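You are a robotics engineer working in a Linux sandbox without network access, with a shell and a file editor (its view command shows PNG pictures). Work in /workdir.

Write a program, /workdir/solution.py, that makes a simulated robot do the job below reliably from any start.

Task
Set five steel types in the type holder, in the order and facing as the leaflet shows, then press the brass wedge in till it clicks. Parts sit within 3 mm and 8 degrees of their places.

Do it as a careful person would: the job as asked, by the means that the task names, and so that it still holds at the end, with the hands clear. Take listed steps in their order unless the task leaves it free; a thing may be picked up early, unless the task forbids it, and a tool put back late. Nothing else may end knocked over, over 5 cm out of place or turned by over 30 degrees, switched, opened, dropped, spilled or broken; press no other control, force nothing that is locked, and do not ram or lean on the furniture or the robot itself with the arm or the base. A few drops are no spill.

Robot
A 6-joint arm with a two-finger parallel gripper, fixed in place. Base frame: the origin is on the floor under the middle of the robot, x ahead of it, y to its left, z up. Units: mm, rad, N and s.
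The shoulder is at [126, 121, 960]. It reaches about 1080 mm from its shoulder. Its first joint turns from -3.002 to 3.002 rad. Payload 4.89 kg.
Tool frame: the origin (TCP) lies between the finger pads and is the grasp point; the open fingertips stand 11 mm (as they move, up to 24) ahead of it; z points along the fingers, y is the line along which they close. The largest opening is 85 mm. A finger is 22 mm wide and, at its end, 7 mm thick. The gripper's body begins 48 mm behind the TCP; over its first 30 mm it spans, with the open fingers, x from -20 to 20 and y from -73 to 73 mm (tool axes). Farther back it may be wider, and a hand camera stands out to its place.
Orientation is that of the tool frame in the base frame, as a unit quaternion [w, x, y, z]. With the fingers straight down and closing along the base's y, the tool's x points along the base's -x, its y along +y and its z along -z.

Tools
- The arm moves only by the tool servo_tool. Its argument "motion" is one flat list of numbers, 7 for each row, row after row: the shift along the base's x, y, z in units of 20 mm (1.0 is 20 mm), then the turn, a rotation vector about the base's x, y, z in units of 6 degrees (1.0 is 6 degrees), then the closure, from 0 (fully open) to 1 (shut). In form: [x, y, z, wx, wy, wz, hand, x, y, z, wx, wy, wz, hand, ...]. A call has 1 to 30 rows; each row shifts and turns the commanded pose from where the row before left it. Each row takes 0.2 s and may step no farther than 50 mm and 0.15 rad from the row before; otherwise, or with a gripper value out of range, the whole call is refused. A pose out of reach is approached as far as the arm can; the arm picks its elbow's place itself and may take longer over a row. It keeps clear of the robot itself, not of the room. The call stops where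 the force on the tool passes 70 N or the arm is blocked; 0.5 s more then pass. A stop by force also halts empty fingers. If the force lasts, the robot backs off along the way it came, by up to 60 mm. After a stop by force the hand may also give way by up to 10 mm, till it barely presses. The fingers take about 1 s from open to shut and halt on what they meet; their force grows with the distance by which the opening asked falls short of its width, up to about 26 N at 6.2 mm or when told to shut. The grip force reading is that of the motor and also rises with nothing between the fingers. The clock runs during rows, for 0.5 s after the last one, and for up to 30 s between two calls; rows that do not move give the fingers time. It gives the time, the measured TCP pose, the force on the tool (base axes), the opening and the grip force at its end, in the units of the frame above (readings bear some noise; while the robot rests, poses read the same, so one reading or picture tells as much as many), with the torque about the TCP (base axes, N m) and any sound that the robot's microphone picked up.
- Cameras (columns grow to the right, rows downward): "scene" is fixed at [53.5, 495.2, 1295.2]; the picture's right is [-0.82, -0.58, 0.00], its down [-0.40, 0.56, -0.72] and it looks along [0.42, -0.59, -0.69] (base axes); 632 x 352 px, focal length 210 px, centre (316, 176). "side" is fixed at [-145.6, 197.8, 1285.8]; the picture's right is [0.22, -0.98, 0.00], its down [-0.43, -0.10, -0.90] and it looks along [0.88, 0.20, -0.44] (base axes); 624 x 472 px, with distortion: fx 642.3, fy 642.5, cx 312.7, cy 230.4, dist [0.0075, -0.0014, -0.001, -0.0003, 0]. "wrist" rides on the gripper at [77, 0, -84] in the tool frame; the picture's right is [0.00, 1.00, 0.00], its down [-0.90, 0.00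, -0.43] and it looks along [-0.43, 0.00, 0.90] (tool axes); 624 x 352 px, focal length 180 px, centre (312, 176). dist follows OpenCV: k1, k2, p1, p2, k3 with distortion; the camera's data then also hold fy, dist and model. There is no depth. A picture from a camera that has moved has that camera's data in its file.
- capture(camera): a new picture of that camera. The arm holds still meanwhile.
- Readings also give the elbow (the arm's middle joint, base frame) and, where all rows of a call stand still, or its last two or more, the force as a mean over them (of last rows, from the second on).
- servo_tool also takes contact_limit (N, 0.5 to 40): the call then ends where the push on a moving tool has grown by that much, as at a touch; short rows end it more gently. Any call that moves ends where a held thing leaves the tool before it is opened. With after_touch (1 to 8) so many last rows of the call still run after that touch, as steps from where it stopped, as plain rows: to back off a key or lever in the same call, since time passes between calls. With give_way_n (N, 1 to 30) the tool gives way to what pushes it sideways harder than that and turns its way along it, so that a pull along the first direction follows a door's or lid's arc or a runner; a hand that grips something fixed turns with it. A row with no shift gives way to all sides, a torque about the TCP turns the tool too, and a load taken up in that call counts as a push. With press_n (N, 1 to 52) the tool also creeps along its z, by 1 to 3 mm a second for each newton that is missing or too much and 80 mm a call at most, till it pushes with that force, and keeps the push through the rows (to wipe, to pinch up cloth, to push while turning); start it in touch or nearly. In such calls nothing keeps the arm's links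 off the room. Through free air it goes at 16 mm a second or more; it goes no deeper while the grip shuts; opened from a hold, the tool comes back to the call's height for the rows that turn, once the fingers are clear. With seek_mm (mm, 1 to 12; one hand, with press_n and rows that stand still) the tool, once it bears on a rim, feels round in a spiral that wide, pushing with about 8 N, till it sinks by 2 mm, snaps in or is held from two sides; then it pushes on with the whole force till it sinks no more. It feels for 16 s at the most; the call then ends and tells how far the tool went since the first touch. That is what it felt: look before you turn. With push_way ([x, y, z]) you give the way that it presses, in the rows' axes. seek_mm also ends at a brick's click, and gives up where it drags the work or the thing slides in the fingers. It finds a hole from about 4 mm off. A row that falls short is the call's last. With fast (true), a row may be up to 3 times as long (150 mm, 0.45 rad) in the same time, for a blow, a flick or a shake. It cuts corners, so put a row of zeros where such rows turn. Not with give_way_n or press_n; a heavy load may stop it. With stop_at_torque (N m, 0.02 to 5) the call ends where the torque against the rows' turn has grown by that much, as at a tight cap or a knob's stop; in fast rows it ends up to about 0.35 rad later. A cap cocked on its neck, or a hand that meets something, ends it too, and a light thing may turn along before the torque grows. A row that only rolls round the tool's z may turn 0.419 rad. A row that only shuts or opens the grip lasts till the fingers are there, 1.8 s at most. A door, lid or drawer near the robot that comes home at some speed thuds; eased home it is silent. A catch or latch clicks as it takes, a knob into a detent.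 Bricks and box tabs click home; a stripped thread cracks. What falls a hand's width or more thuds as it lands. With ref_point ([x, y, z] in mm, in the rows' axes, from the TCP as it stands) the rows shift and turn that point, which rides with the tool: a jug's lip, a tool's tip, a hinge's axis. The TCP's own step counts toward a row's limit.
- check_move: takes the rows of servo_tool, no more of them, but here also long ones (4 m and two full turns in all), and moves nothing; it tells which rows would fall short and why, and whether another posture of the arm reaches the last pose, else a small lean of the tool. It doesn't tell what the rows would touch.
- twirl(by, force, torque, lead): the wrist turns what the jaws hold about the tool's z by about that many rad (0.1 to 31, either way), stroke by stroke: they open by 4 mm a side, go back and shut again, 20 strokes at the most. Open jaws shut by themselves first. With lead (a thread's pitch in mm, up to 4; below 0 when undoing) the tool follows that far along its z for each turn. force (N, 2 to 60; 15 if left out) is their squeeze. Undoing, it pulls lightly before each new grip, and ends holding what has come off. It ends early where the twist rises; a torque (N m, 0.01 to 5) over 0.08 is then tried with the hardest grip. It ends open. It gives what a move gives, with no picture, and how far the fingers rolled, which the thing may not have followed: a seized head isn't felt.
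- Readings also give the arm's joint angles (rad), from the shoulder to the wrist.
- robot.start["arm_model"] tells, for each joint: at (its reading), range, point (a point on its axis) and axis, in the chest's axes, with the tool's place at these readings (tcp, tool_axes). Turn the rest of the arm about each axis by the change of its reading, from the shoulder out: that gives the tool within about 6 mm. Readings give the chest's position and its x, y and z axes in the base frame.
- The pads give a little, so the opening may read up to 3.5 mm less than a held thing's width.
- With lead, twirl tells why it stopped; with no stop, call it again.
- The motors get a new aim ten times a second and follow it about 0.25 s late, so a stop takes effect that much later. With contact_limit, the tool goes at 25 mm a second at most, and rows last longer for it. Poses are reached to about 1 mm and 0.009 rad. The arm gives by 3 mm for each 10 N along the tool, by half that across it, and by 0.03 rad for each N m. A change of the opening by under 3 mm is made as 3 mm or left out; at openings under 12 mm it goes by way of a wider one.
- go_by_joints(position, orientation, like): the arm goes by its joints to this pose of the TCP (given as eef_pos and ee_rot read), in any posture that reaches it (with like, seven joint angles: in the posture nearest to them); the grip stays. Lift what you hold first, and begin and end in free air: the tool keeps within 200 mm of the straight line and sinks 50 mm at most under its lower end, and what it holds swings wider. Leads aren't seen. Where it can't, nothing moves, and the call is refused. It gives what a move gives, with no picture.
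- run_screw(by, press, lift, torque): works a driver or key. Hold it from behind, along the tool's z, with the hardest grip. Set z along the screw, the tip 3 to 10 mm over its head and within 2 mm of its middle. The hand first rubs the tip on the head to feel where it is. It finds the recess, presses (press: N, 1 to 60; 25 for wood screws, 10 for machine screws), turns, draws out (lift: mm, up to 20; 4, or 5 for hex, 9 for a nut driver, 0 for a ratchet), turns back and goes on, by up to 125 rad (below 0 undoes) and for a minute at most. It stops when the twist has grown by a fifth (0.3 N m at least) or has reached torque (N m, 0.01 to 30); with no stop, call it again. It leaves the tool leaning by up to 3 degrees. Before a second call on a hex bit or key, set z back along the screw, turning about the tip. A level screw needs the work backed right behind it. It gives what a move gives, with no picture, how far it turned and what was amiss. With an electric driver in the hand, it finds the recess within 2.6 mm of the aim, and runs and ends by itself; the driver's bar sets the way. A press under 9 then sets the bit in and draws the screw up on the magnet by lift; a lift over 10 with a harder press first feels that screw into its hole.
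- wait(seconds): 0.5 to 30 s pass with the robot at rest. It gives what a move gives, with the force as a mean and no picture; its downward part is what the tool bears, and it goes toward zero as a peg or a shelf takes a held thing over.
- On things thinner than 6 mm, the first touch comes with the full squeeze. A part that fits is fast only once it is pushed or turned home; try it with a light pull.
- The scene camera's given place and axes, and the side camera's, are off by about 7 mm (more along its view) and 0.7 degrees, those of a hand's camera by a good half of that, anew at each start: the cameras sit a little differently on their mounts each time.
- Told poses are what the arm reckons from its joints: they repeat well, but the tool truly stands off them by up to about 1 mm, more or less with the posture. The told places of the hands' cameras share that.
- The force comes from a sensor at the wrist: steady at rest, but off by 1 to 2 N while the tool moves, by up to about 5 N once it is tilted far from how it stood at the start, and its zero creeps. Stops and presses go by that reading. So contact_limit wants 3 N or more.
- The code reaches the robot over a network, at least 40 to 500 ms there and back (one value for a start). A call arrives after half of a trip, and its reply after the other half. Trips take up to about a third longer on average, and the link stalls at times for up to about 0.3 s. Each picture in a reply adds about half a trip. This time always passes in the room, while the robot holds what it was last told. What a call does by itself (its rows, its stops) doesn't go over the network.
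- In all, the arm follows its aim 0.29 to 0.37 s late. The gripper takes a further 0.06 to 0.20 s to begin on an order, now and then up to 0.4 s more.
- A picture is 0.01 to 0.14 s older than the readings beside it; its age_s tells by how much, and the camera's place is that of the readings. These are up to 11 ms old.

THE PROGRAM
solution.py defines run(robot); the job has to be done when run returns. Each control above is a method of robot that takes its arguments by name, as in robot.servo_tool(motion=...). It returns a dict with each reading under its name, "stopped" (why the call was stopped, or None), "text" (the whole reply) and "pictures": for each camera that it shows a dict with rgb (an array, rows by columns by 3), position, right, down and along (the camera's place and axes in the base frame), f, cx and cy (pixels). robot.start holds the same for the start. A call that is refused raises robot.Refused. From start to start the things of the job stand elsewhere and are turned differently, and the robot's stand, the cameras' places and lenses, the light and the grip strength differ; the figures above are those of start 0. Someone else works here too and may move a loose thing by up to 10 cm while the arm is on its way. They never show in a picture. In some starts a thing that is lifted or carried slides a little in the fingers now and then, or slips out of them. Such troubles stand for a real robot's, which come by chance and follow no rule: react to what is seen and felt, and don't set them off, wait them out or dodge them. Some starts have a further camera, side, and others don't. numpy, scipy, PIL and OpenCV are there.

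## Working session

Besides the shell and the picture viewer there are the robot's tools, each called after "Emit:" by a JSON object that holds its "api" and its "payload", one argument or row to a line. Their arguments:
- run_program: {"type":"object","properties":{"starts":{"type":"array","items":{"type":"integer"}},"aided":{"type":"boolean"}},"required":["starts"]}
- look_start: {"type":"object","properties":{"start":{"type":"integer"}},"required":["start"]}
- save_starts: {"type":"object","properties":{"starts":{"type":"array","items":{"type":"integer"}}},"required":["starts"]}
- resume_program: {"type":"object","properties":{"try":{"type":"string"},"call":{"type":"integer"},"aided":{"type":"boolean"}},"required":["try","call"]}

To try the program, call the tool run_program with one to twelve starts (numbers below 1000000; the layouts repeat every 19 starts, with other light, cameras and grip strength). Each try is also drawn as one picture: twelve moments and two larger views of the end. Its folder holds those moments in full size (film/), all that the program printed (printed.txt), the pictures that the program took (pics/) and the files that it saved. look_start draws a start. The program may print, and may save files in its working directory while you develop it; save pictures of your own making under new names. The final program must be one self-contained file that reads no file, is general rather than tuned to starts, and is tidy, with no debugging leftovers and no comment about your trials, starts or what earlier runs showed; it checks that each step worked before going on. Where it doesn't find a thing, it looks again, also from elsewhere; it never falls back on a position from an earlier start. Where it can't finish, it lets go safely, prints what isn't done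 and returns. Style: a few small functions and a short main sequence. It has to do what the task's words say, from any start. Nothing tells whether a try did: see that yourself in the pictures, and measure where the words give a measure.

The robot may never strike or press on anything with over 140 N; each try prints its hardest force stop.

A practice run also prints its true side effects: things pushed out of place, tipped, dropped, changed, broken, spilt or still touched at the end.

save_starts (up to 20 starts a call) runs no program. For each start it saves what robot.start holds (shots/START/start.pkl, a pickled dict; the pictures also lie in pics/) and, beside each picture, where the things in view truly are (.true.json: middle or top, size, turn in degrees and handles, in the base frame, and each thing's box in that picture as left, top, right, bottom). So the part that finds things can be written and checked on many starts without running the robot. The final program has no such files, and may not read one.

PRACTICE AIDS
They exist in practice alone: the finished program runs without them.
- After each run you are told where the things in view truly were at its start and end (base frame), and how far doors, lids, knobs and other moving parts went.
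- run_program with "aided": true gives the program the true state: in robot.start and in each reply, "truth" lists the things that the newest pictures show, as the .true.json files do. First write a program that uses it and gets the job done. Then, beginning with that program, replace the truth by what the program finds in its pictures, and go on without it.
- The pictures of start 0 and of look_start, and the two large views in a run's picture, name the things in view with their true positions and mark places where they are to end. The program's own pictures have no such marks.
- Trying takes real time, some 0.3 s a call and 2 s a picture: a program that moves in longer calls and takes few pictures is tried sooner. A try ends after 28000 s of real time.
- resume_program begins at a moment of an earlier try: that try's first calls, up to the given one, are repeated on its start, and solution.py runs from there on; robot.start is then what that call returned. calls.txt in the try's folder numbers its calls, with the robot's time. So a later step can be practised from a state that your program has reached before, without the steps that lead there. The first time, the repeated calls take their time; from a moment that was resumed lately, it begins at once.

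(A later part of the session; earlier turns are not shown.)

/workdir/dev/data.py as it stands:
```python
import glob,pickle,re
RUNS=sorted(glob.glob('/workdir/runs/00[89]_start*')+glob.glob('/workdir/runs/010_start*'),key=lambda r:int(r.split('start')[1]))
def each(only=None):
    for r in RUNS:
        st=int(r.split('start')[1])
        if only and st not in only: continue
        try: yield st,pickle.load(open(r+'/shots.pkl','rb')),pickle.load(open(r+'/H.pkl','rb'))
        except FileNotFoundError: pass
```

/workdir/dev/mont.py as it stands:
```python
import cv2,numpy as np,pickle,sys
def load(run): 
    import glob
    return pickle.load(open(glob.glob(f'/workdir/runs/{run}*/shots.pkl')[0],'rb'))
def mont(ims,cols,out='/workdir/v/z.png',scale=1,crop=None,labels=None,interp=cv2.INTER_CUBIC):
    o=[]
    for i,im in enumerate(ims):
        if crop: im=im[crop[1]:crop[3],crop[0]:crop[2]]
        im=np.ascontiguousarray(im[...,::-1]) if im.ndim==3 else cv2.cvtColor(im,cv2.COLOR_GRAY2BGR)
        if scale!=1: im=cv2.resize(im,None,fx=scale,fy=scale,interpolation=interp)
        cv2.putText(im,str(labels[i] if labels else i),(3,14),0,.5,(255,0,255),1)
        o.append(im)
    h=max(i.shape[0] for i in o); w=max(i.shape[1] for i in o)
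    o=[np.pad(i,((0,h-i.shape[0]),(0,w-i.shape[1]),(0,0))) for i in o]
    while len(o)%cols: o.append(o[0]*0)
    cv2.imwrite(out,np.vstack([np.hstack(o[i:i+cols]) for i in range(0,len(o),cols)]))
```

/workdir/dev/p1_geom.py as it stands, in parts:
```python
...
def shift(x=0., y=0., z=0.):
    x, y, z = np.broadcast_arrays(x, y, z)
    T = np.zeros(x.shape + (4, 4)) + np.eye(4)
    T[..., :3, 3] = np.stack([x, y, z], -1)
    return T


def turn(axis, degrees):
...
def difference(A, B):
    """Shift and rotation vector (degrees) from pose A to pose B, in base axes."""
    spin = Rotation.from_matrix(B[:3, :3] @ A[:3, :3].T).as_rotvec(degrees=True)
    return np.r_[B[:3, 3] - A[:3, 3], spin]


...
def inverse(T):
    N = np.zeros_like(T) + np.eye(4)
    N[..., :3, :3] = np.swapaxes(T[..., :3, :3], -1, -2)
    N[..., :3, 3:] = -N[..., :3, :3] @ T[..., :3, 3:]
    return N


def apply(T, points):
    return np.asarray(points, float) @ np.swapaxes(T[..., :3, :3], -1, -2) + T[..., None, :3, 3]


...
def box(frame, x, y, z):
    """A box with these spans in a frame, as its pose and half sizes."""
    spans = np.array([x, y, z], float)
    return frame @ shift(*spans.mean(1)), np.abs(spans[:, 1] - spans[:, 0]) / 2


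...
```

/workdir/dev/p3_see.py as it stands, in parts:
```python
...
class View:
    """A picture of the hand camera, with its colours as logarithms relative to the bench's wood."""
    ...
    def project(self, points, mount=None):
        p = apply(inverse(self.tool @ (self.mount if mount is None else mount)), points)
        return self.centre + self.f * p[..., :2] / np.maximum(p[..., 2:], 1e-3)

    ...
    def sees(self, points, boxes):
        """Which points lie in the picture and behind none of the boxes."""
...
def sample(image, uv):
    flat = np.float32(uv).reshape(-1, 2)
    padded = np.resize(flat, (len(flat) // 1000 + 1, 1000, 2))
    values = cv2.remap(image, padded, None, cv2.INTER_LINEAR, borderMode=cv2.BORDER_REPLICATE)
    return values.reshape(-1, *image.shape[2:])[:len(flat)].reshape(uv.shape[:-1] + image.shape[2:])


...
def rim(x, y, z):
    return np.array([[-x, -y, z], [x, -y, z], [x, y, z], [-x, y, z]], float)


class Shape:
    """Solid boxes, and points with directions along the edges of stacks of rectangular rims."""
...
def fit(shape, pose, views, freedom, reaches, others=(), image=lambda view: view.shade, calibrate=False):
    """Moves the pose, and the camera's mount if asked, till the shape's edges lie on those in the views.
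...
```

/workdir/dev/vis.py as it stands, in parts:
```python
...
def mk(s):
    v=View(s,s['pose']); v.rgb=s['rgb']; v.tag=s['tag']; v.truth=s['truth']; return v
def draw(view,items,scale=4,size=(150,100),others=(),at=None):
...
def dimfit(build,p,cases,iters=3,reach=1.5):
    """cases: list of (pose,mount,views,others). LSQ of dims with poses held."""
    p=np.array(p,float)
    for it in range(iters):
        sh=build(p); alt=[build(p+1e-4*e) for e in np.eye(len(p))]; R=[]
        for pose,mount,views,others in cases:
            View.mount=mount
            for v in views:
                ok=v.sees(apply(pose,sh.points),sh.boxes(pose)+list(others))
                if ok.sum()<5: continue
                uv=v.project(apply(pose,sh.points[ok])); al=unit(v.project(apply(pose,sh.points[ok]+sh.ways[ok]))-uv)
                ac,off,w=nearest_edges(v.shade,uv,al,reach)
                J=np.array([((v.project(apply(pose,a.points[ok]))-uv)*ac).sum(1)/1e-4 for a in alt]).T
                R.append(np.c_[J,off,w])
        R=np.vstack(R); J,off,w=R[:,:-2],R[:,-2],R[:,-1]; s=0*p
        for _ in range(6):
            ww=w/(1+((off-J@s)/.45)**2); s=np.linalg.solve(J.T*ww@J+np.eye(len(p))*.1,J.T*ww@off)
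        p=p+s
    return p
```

View /workdir/v/z.png

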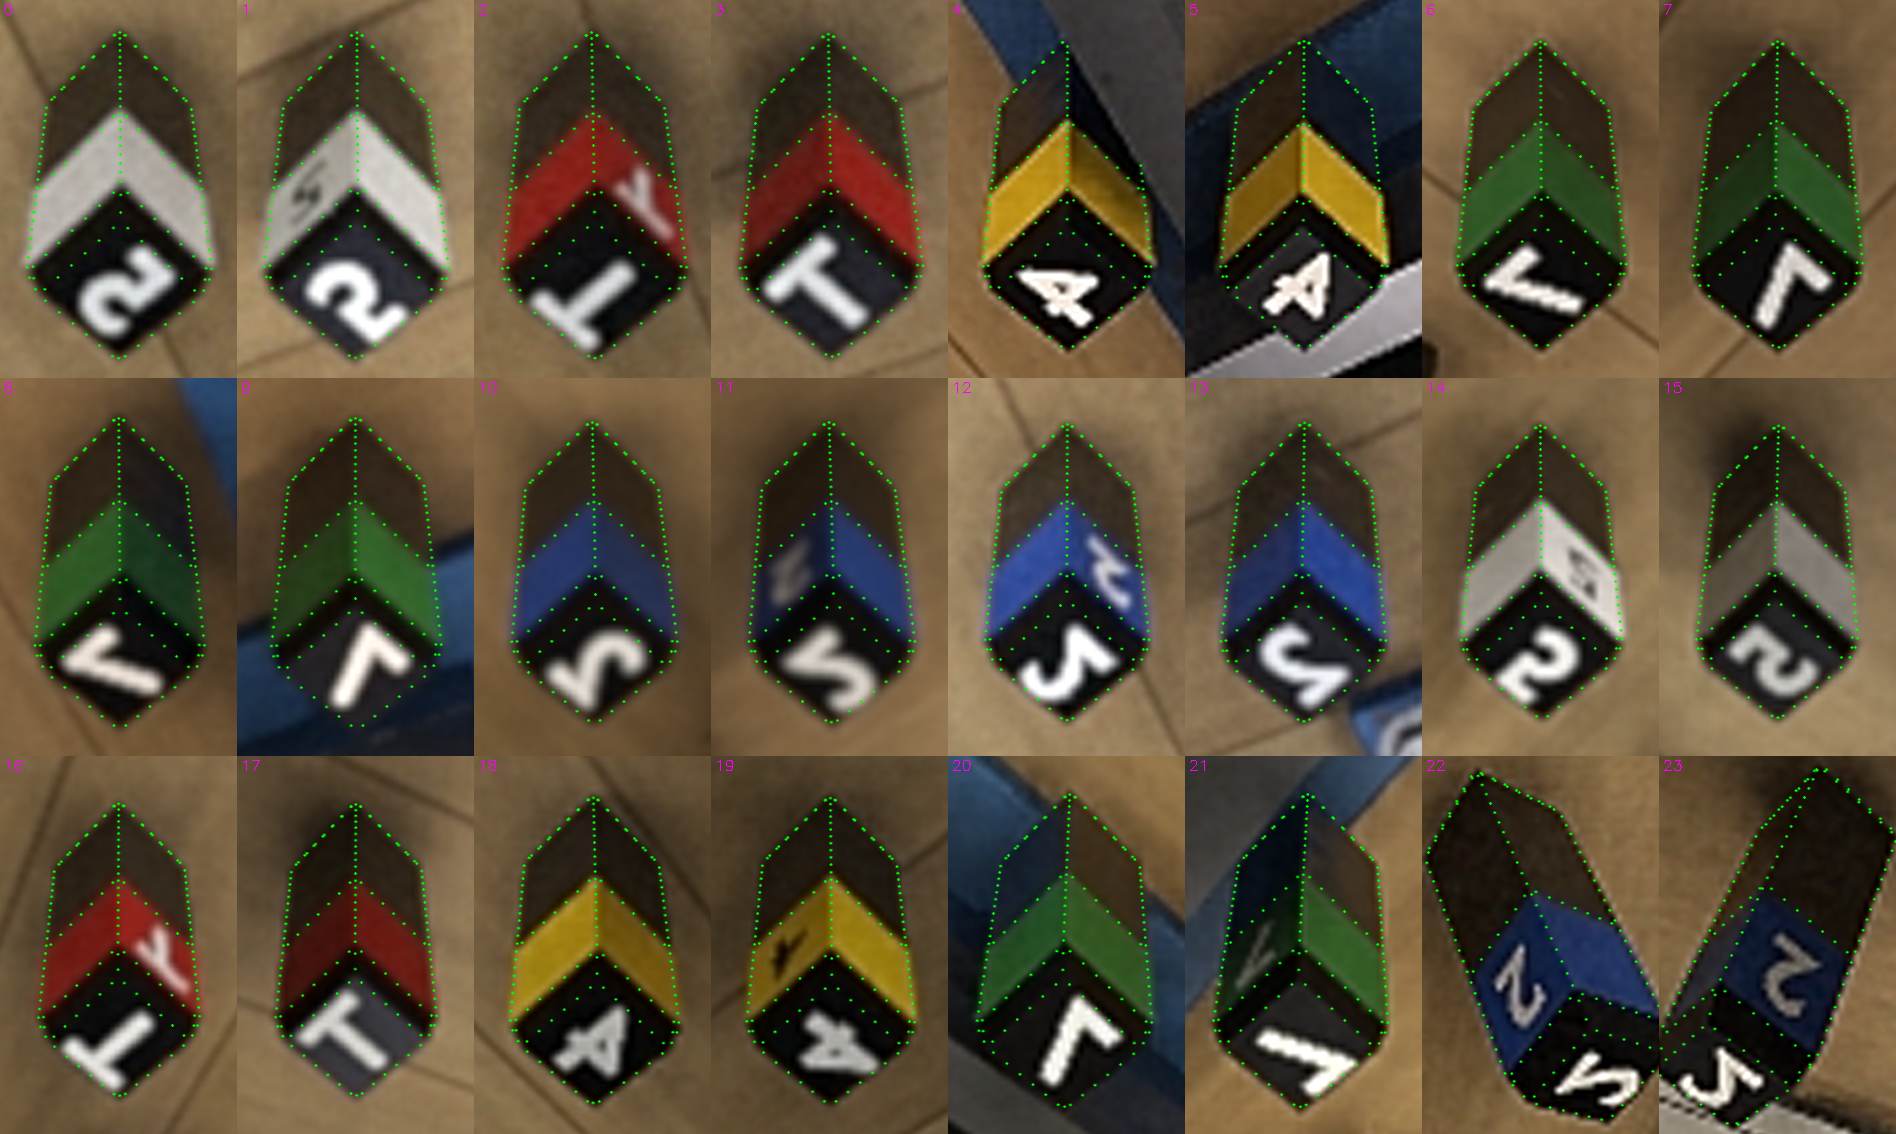

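```bash
cd /workdir/dev; cat > t4.py <<'EOF'
from vis import *
cal=pickle.load(open('cal.pkl','rb')); poses=pickle.load(open('poses.pkl','rb')); D={st:[mk(s) for s in S[1:]] for st,S,H in each()}
sol=[((-81,81),(-35.5,35.5),(0,8)),((-55,55),(-19,19),(8,42))]
g=np.arange(-8,8.01,.0625); X,Y=np.meshgrid(g,-g)
names=['white','blue','green','yellow','red']; tops=[];fr=[]
stat={n:[] for n in names+['body','top','plate','holder']}
for n in names:
    A=[];B=[]
    for (st,m),P in poses.items():
        if m!=n: continue
        H,View.mount=cal[st]; others=[box(H,*s) for s in sol]
        for v in D[st]:
            e=apply(inverse(P),[v.eye])[0]
            if v.tag.startswith(n):
                A.append(sample(v.colour[...,2].copy(),v.project(apply(P,np.stack([X,Y,0*X+23.7],-1).reshape(-1,3)))).reshape(X.shape))
                if e[1]<-30: B.append(sample(v.colour[...,2].copy(),v.project(apply(P,np.stack([X,0*X-7,Y+10],-1).reshape(-1,3)))).reshape(X.shape))
            if np.linalg.norm(e)>380: continue
            for k in range(4):
                F=P@turn('z',90*k); e=apply(inverse(F),[v.eye])[0]
                if -e[1]/np.linalg.norm(e)>.3:
                    p=apply(F,[[0,-7,10],[0,-7,-11]]); ok=v.sees(p,others); c=sample(v.colour,v.project(p))
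                    if ok[0] and k: stat[n].append(c[0])
                    if ok[1]: stat['body'].append(c[1])
    for L,o in((A,tops),(B,fr)):
        m=np.exp(np.array(L)); m=(m/m.max((1,2),keepdims=True)).mean(0); im=np.uint8(np.dstack([m]*3)/m.max()*255)
        for i in range(0,257,32):
            for j in range(0,257,32): cv2.circle(im,(i,j),1,(255,0,0),-1)
        o.append(im)
mont(tops+fr,5,scale=1.4)
for st,V in D.items():
    H,View.mount=cal[st]
    for v in V[:7]:
        p=apply(H,[[68,0,8],[-68,0,8],[30,29,8],[-30,-29,8],[0,14,42],[20,-14,42]]); ok=v.sees(p,[box(H,*s) for s in sol]); c=sample(v.colour,v.project(p))
        stat['plate']+=list(c[:4][ok[:4]]); stat['holder']+=list(c[4:][ok[4:]])
for n,L in stat.items():
    if L: print(n,len(L),*np.percentile(L,[5,50,95],axis=0).T)
pickle.dump(stat,open('stat.pkl','wb'))
EOF
python t4.py
```

```text
white 106 [-0.17 -0.13 -0.09] [0.17 0.26 0.31] [-0.16  0.23  0.49]
blue 100 [-0.73 -0.53 -0.32] [0.7  0.91 1.03] [-1.18 -0.58 -0.18]
green 129 [-0.9  -0.72 -0.51] [-0.45 -0.36 -0.24] [-1.28 -0.82 -0.51]
yellow 134 [0.01 0.05 0.13] [-1.44 -1.19 -0.9 ] [-0.63 -0.26  0.03]
red 114 [0.76 1.07 1.32] [0.02 0.11 0.2 ] [-1.2  -0.84 -0.53]
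body 840 [-0.17 -0.    0.06] [-0.05  0.07  0.4 ] [-1.6  -1.19 -0.83]
plate 165 [-0.64 -0.48 -0.3 ] [0.51 0.65 0.74] [-0.69 -0.34  0.15]
holder 118 [-0.21 -0.18 -0.16] [0.32 0.37 0.4 ] [-0.48 -0.06  0.7 ]
```

View /workdir/v/z.png

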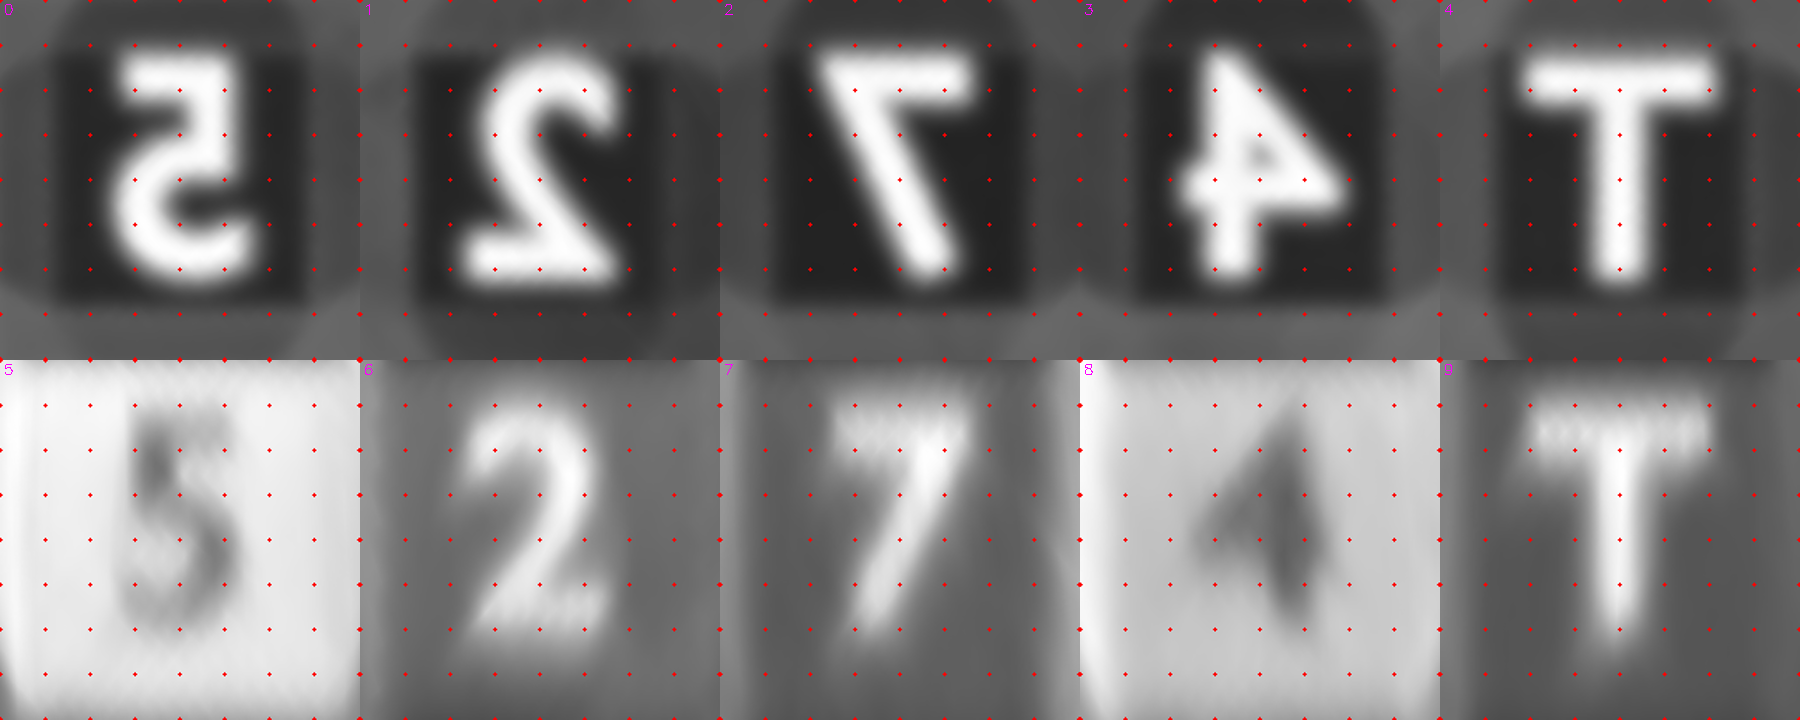

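```bash
cd /workdir/dev; cat > t5.py <<'EOF'
from vis import *
def build(p):
    hx,hy,top,neck,sx,sy,k,tx,ty,tip=p
    return Shape([((-hx,hx),(-hy,hy),(neck,top)),((-sx,sx),(-sy,sy),(k,neck)),((-tx,tx),(-ty,ty),(tip,k))],[rim(hx,hy,neck),rim(hx,hy,top)],[rim(tx,ty,tip),rim(sx,sy,k),rim(sx,sy,neck)],step=1.93)
p=[7.01,11.01,26.01,9.01,7.01,7.01,-18.01,4.25,6.25,-26.01]
cal=pickle.load(open('cal.pkl','rb')); D={st:[mk(s) for s in S[1:]] for st,S,H in each()}
poses=pickle.load(open('poses.pkl','rb'))
sol=[((-81,81),(-35.5,35.5),(0,8)),((-55,55),(-19,19),(8,42))]
for it in range(3):
    cases=[]; E=[]
    for st,V in D.items():
        H,View.mount=cal[st]; others=[box(H,*s) for s in sol]
        C=[v for v in V if v.tag.startswith('brass')]
        t=[t for t in C[0].truth if t['name']==C[0].tag][0]
        T=shift(*t['centre'])@turn('z',t['yaw'])@turn('y',-90)
        if st==3: T=shift(*t['centre'])@turn('z',t['yaw']-90)@turn('y',-82)@turn('z',90)
        C+=[v for v in V[:7]]
        P,q=fit(build(p),T,C,[3,3,3*(st==3),5*(st==3),5*(st==3),10],[3,2,1.5,1.5,1.5],others); E.append(np.r_[difference(T,P),q]); cases.append((P,View.mount,C[:2],others)); poses[st,'brass']=P
    p=dimfit(build,p,cases); E=np.array(E); print(p)
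print(E)
pickle.dump(poses,open('poses.pkl','wb'))
ims=[]
for P,M,C,o in cases[:12]:
    View.mount=M; ims+=[draw(v,[(build(p),P)],size=(80,70),scale=3.9,others=o) for v in C]
mont(ims,6)
L=[];U=[]
for st,V in D.items():
    H,View.mount=cal[st]; P=poses[st,'brass']
    for v in V:
        e=apply(inverse(P),[v.eye])[0]
        if np.linalg.norm(e)>380: continue
        for k in range(4):
            F=P@turn('z',90*k); e=apply(inverse(F),[v.eye])[0]
            if -e[1]/np.linalg.norm(e)>.4:
                q=apply(F,[[0,-7,-5]]); 
                if v.sees(q,[box(H,*s) for s in sol])[0]: (U if F[2,1]<-.9 else L).append(sample(v.colour,v.project(q))[0])
stat=pickle.load(open('stat.pkl','rb')); stat['brass top']=U; stat['brass side']=L
W=[];B=[]
for st,V in D.items():
    H,View.mount=cal[st]
    for v in V[:7]:
        q=apply(H,np.c_[np.random.uniform(-220,220,60),np.random.uniform(-170,-50,60),np.zeros(60)]); W+=list(sample(v.colour,v.project(q))[v.sees(q,[])])
        q=apply(H,[[155,20,22],[-155,20,22],[-113,20,11],[113,20,11],[155,-24,11],[-155,-24,11],[-235,0,0],[-235,100,0]]); B+=list(sample(v.colour,v.project(q))[v.sees(q,[box(H@shift(s*155,20),(-42,42),(-44,44),(0,22)) for s in(-1,1)])])
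stat['wood']=W; stat['block']=B
im=np.full((700,1400,3),255,np.uint8)
for n,c in [('wood',(200,200,200)),('block',(0,0,0)),('brass top',(255,0,0)),('brass side',(0,160,0)),('yellow',(200,200,0))]:
    for a,b,l in stat[n]:
        cv2.circle(im,(int(350+a*500),int(200-b*280)),2,c,-1); cv2.circle(im,(int(1150+l*250),int(200-b*280)),2,c,-1)
for b in np.arange(-1.5,.6,.25):
    cv2.putText(im,f'{b:.2f}',(0,int(200-b*280)),0,.4,(0,0,255)); 
for a in np.arange(-.5,.6,.25): cv2.putText(im,f'|{a:.2f}',(int(350+a*500),690),0,.4,(0,0,255))
for a in np.arange(-1.5,1,.5): cv2.putText(im,f'|{a:.2f}',(int(1150+a*250),690),0,.4,(0,0,255))
mont([im],1,out='/workdir/v/z2.png')
EOF
python t5.py
```

```text
Traceback (most recent call last):
  File "/workdir/dev/t5.py", line 19, in <module>
    p=dimfit(build,p,cases); E=np.array(E); print(p)
  File "/workdir/dev/vis.py", line 29, in dimfit
    J=np.array([((v.project(apply(pose,a.points[ok]))-uv)*ac).sum(1)/1e-4 for a in alt]).T
                                       ~~~~~~~~^^^^
IndexError: boolean index did not match indexed array along axis 0; size of axis is 248 but size of corresponding boolean axis is 252
```

View /workdir/v/z.png

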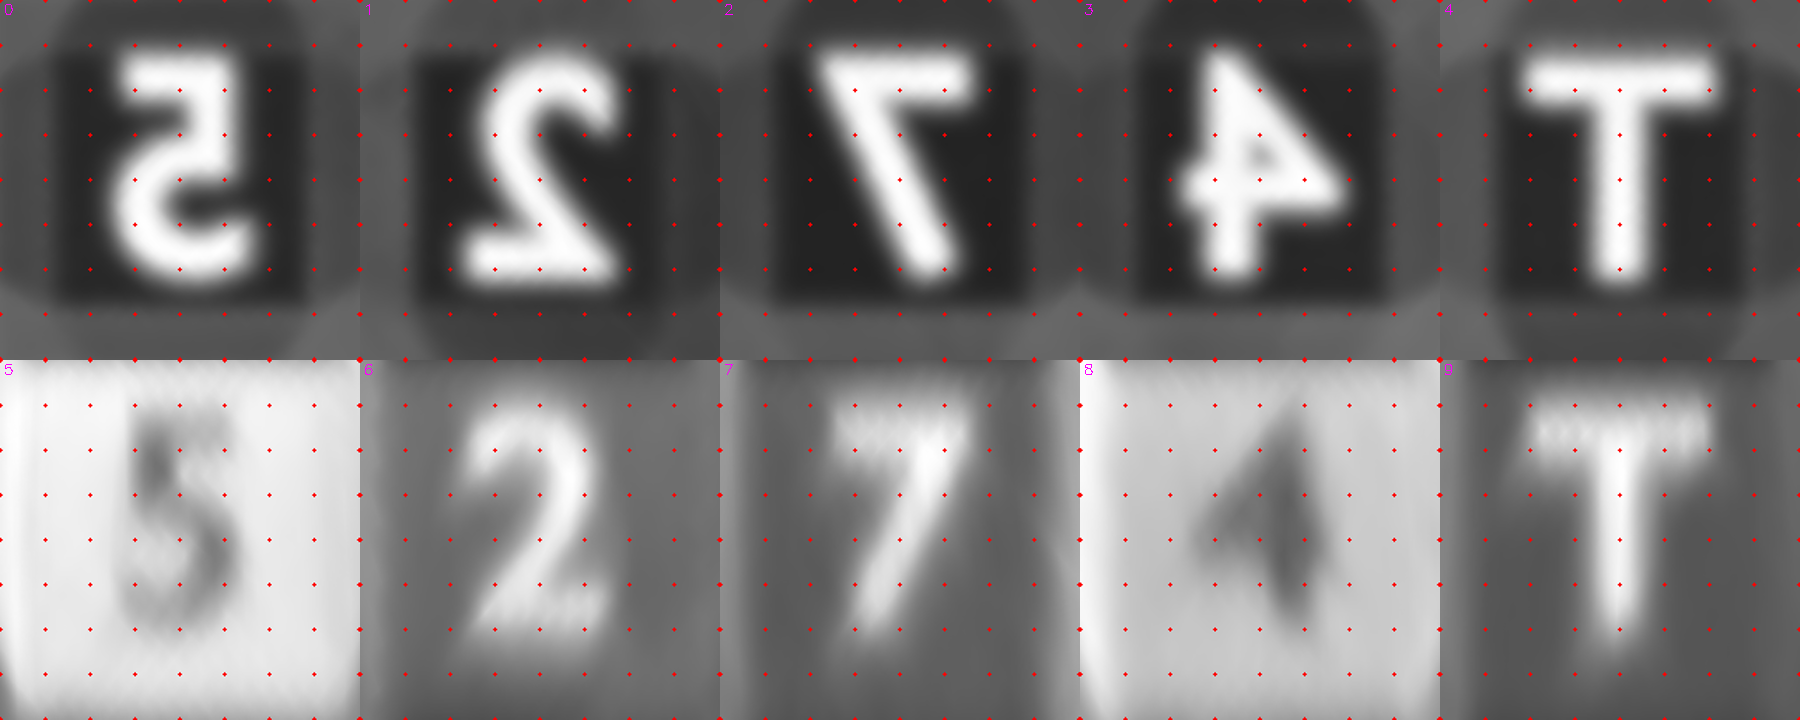

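View /workdir/v/z2.png

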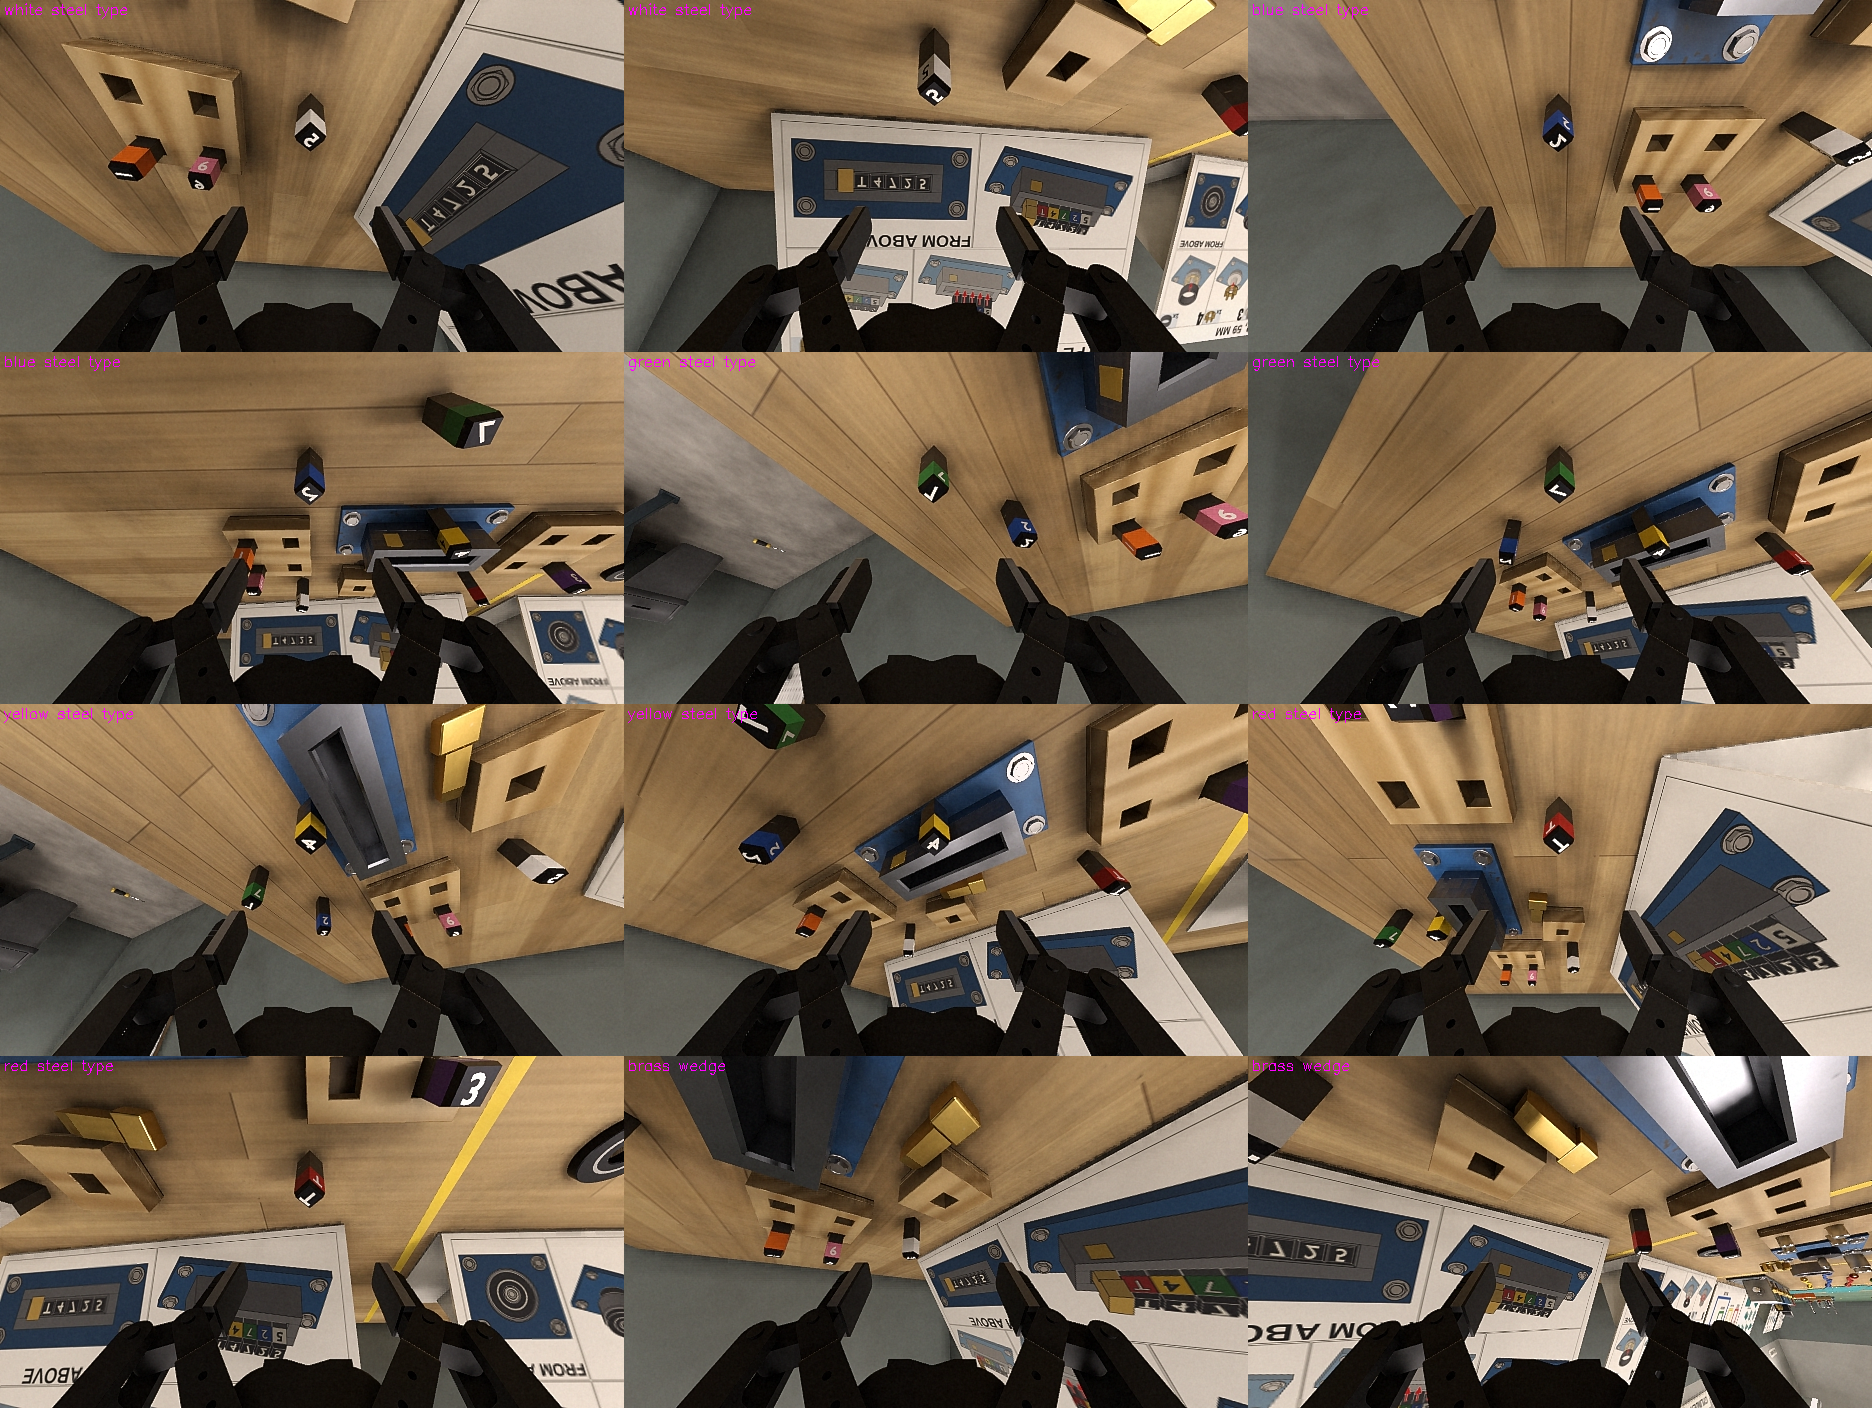

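```bash
cd /workdir/dev; sed -i 's/step=1.93/step=1.8713/' t5.py; sed -i 's/p+1e-4\*e/p+1e-6*e/; s#/1e-4 for a in alt#/1e-6 for a in alt#' vis.py; python t5.py
```

```text
[  6.21  10.59  25.74   8.7    6.72   7.15 -16.94   4.08   5.95 -25.9 ]
[  6.07  10.53  25.68   8.39   6.69   7.17 -16.93   4.05   5.99 -25.87]
[  6.06  10.52  25.66   8.22   6.66   7.17 -16.92   4.05   6.01 -25.87]
[[ 0.06 -0.02  0.   -0.   -0.    0.04  0.43]
 [ 0.45  0.25  0.    0.    0.    1.16  0.57]
 [-0.19 -1.31 -0.86 -2.97 -0.6  -0.57  0.44]
 [ 0.53 -0.52  0.    0.    0.    0.68  0.42]
 [ 0.5   0.21  0.   -0.    0.    0.07  0.34]
 [-0.4  -0.92  0.   -0.   -0.    0.92  0.4 ]
 [ 0.23  0.14  0.    0.   -0.   -0.37  0.53]
 [-0.59  1.21  0.    0.   -0.   -0.17  0.37]
 [-0.48 -0.35  0.   -0.    0.    0.3   0.47]
 [ 0.15 -0.53  0.   -0.    0.   -0.06  0.49]
 [ 0.57 -0.18  0.   -0.   -0.    0.58  0.37]
 [-0.62 -0.15  0.    0.   -0.    0.28  0.41]
 [ 0.32 -0.8   0.   -0.    0.    0.2   0.37]
 [ 0.28 -1.04  0.   -0.   -0.    0.68  0.38]]
```

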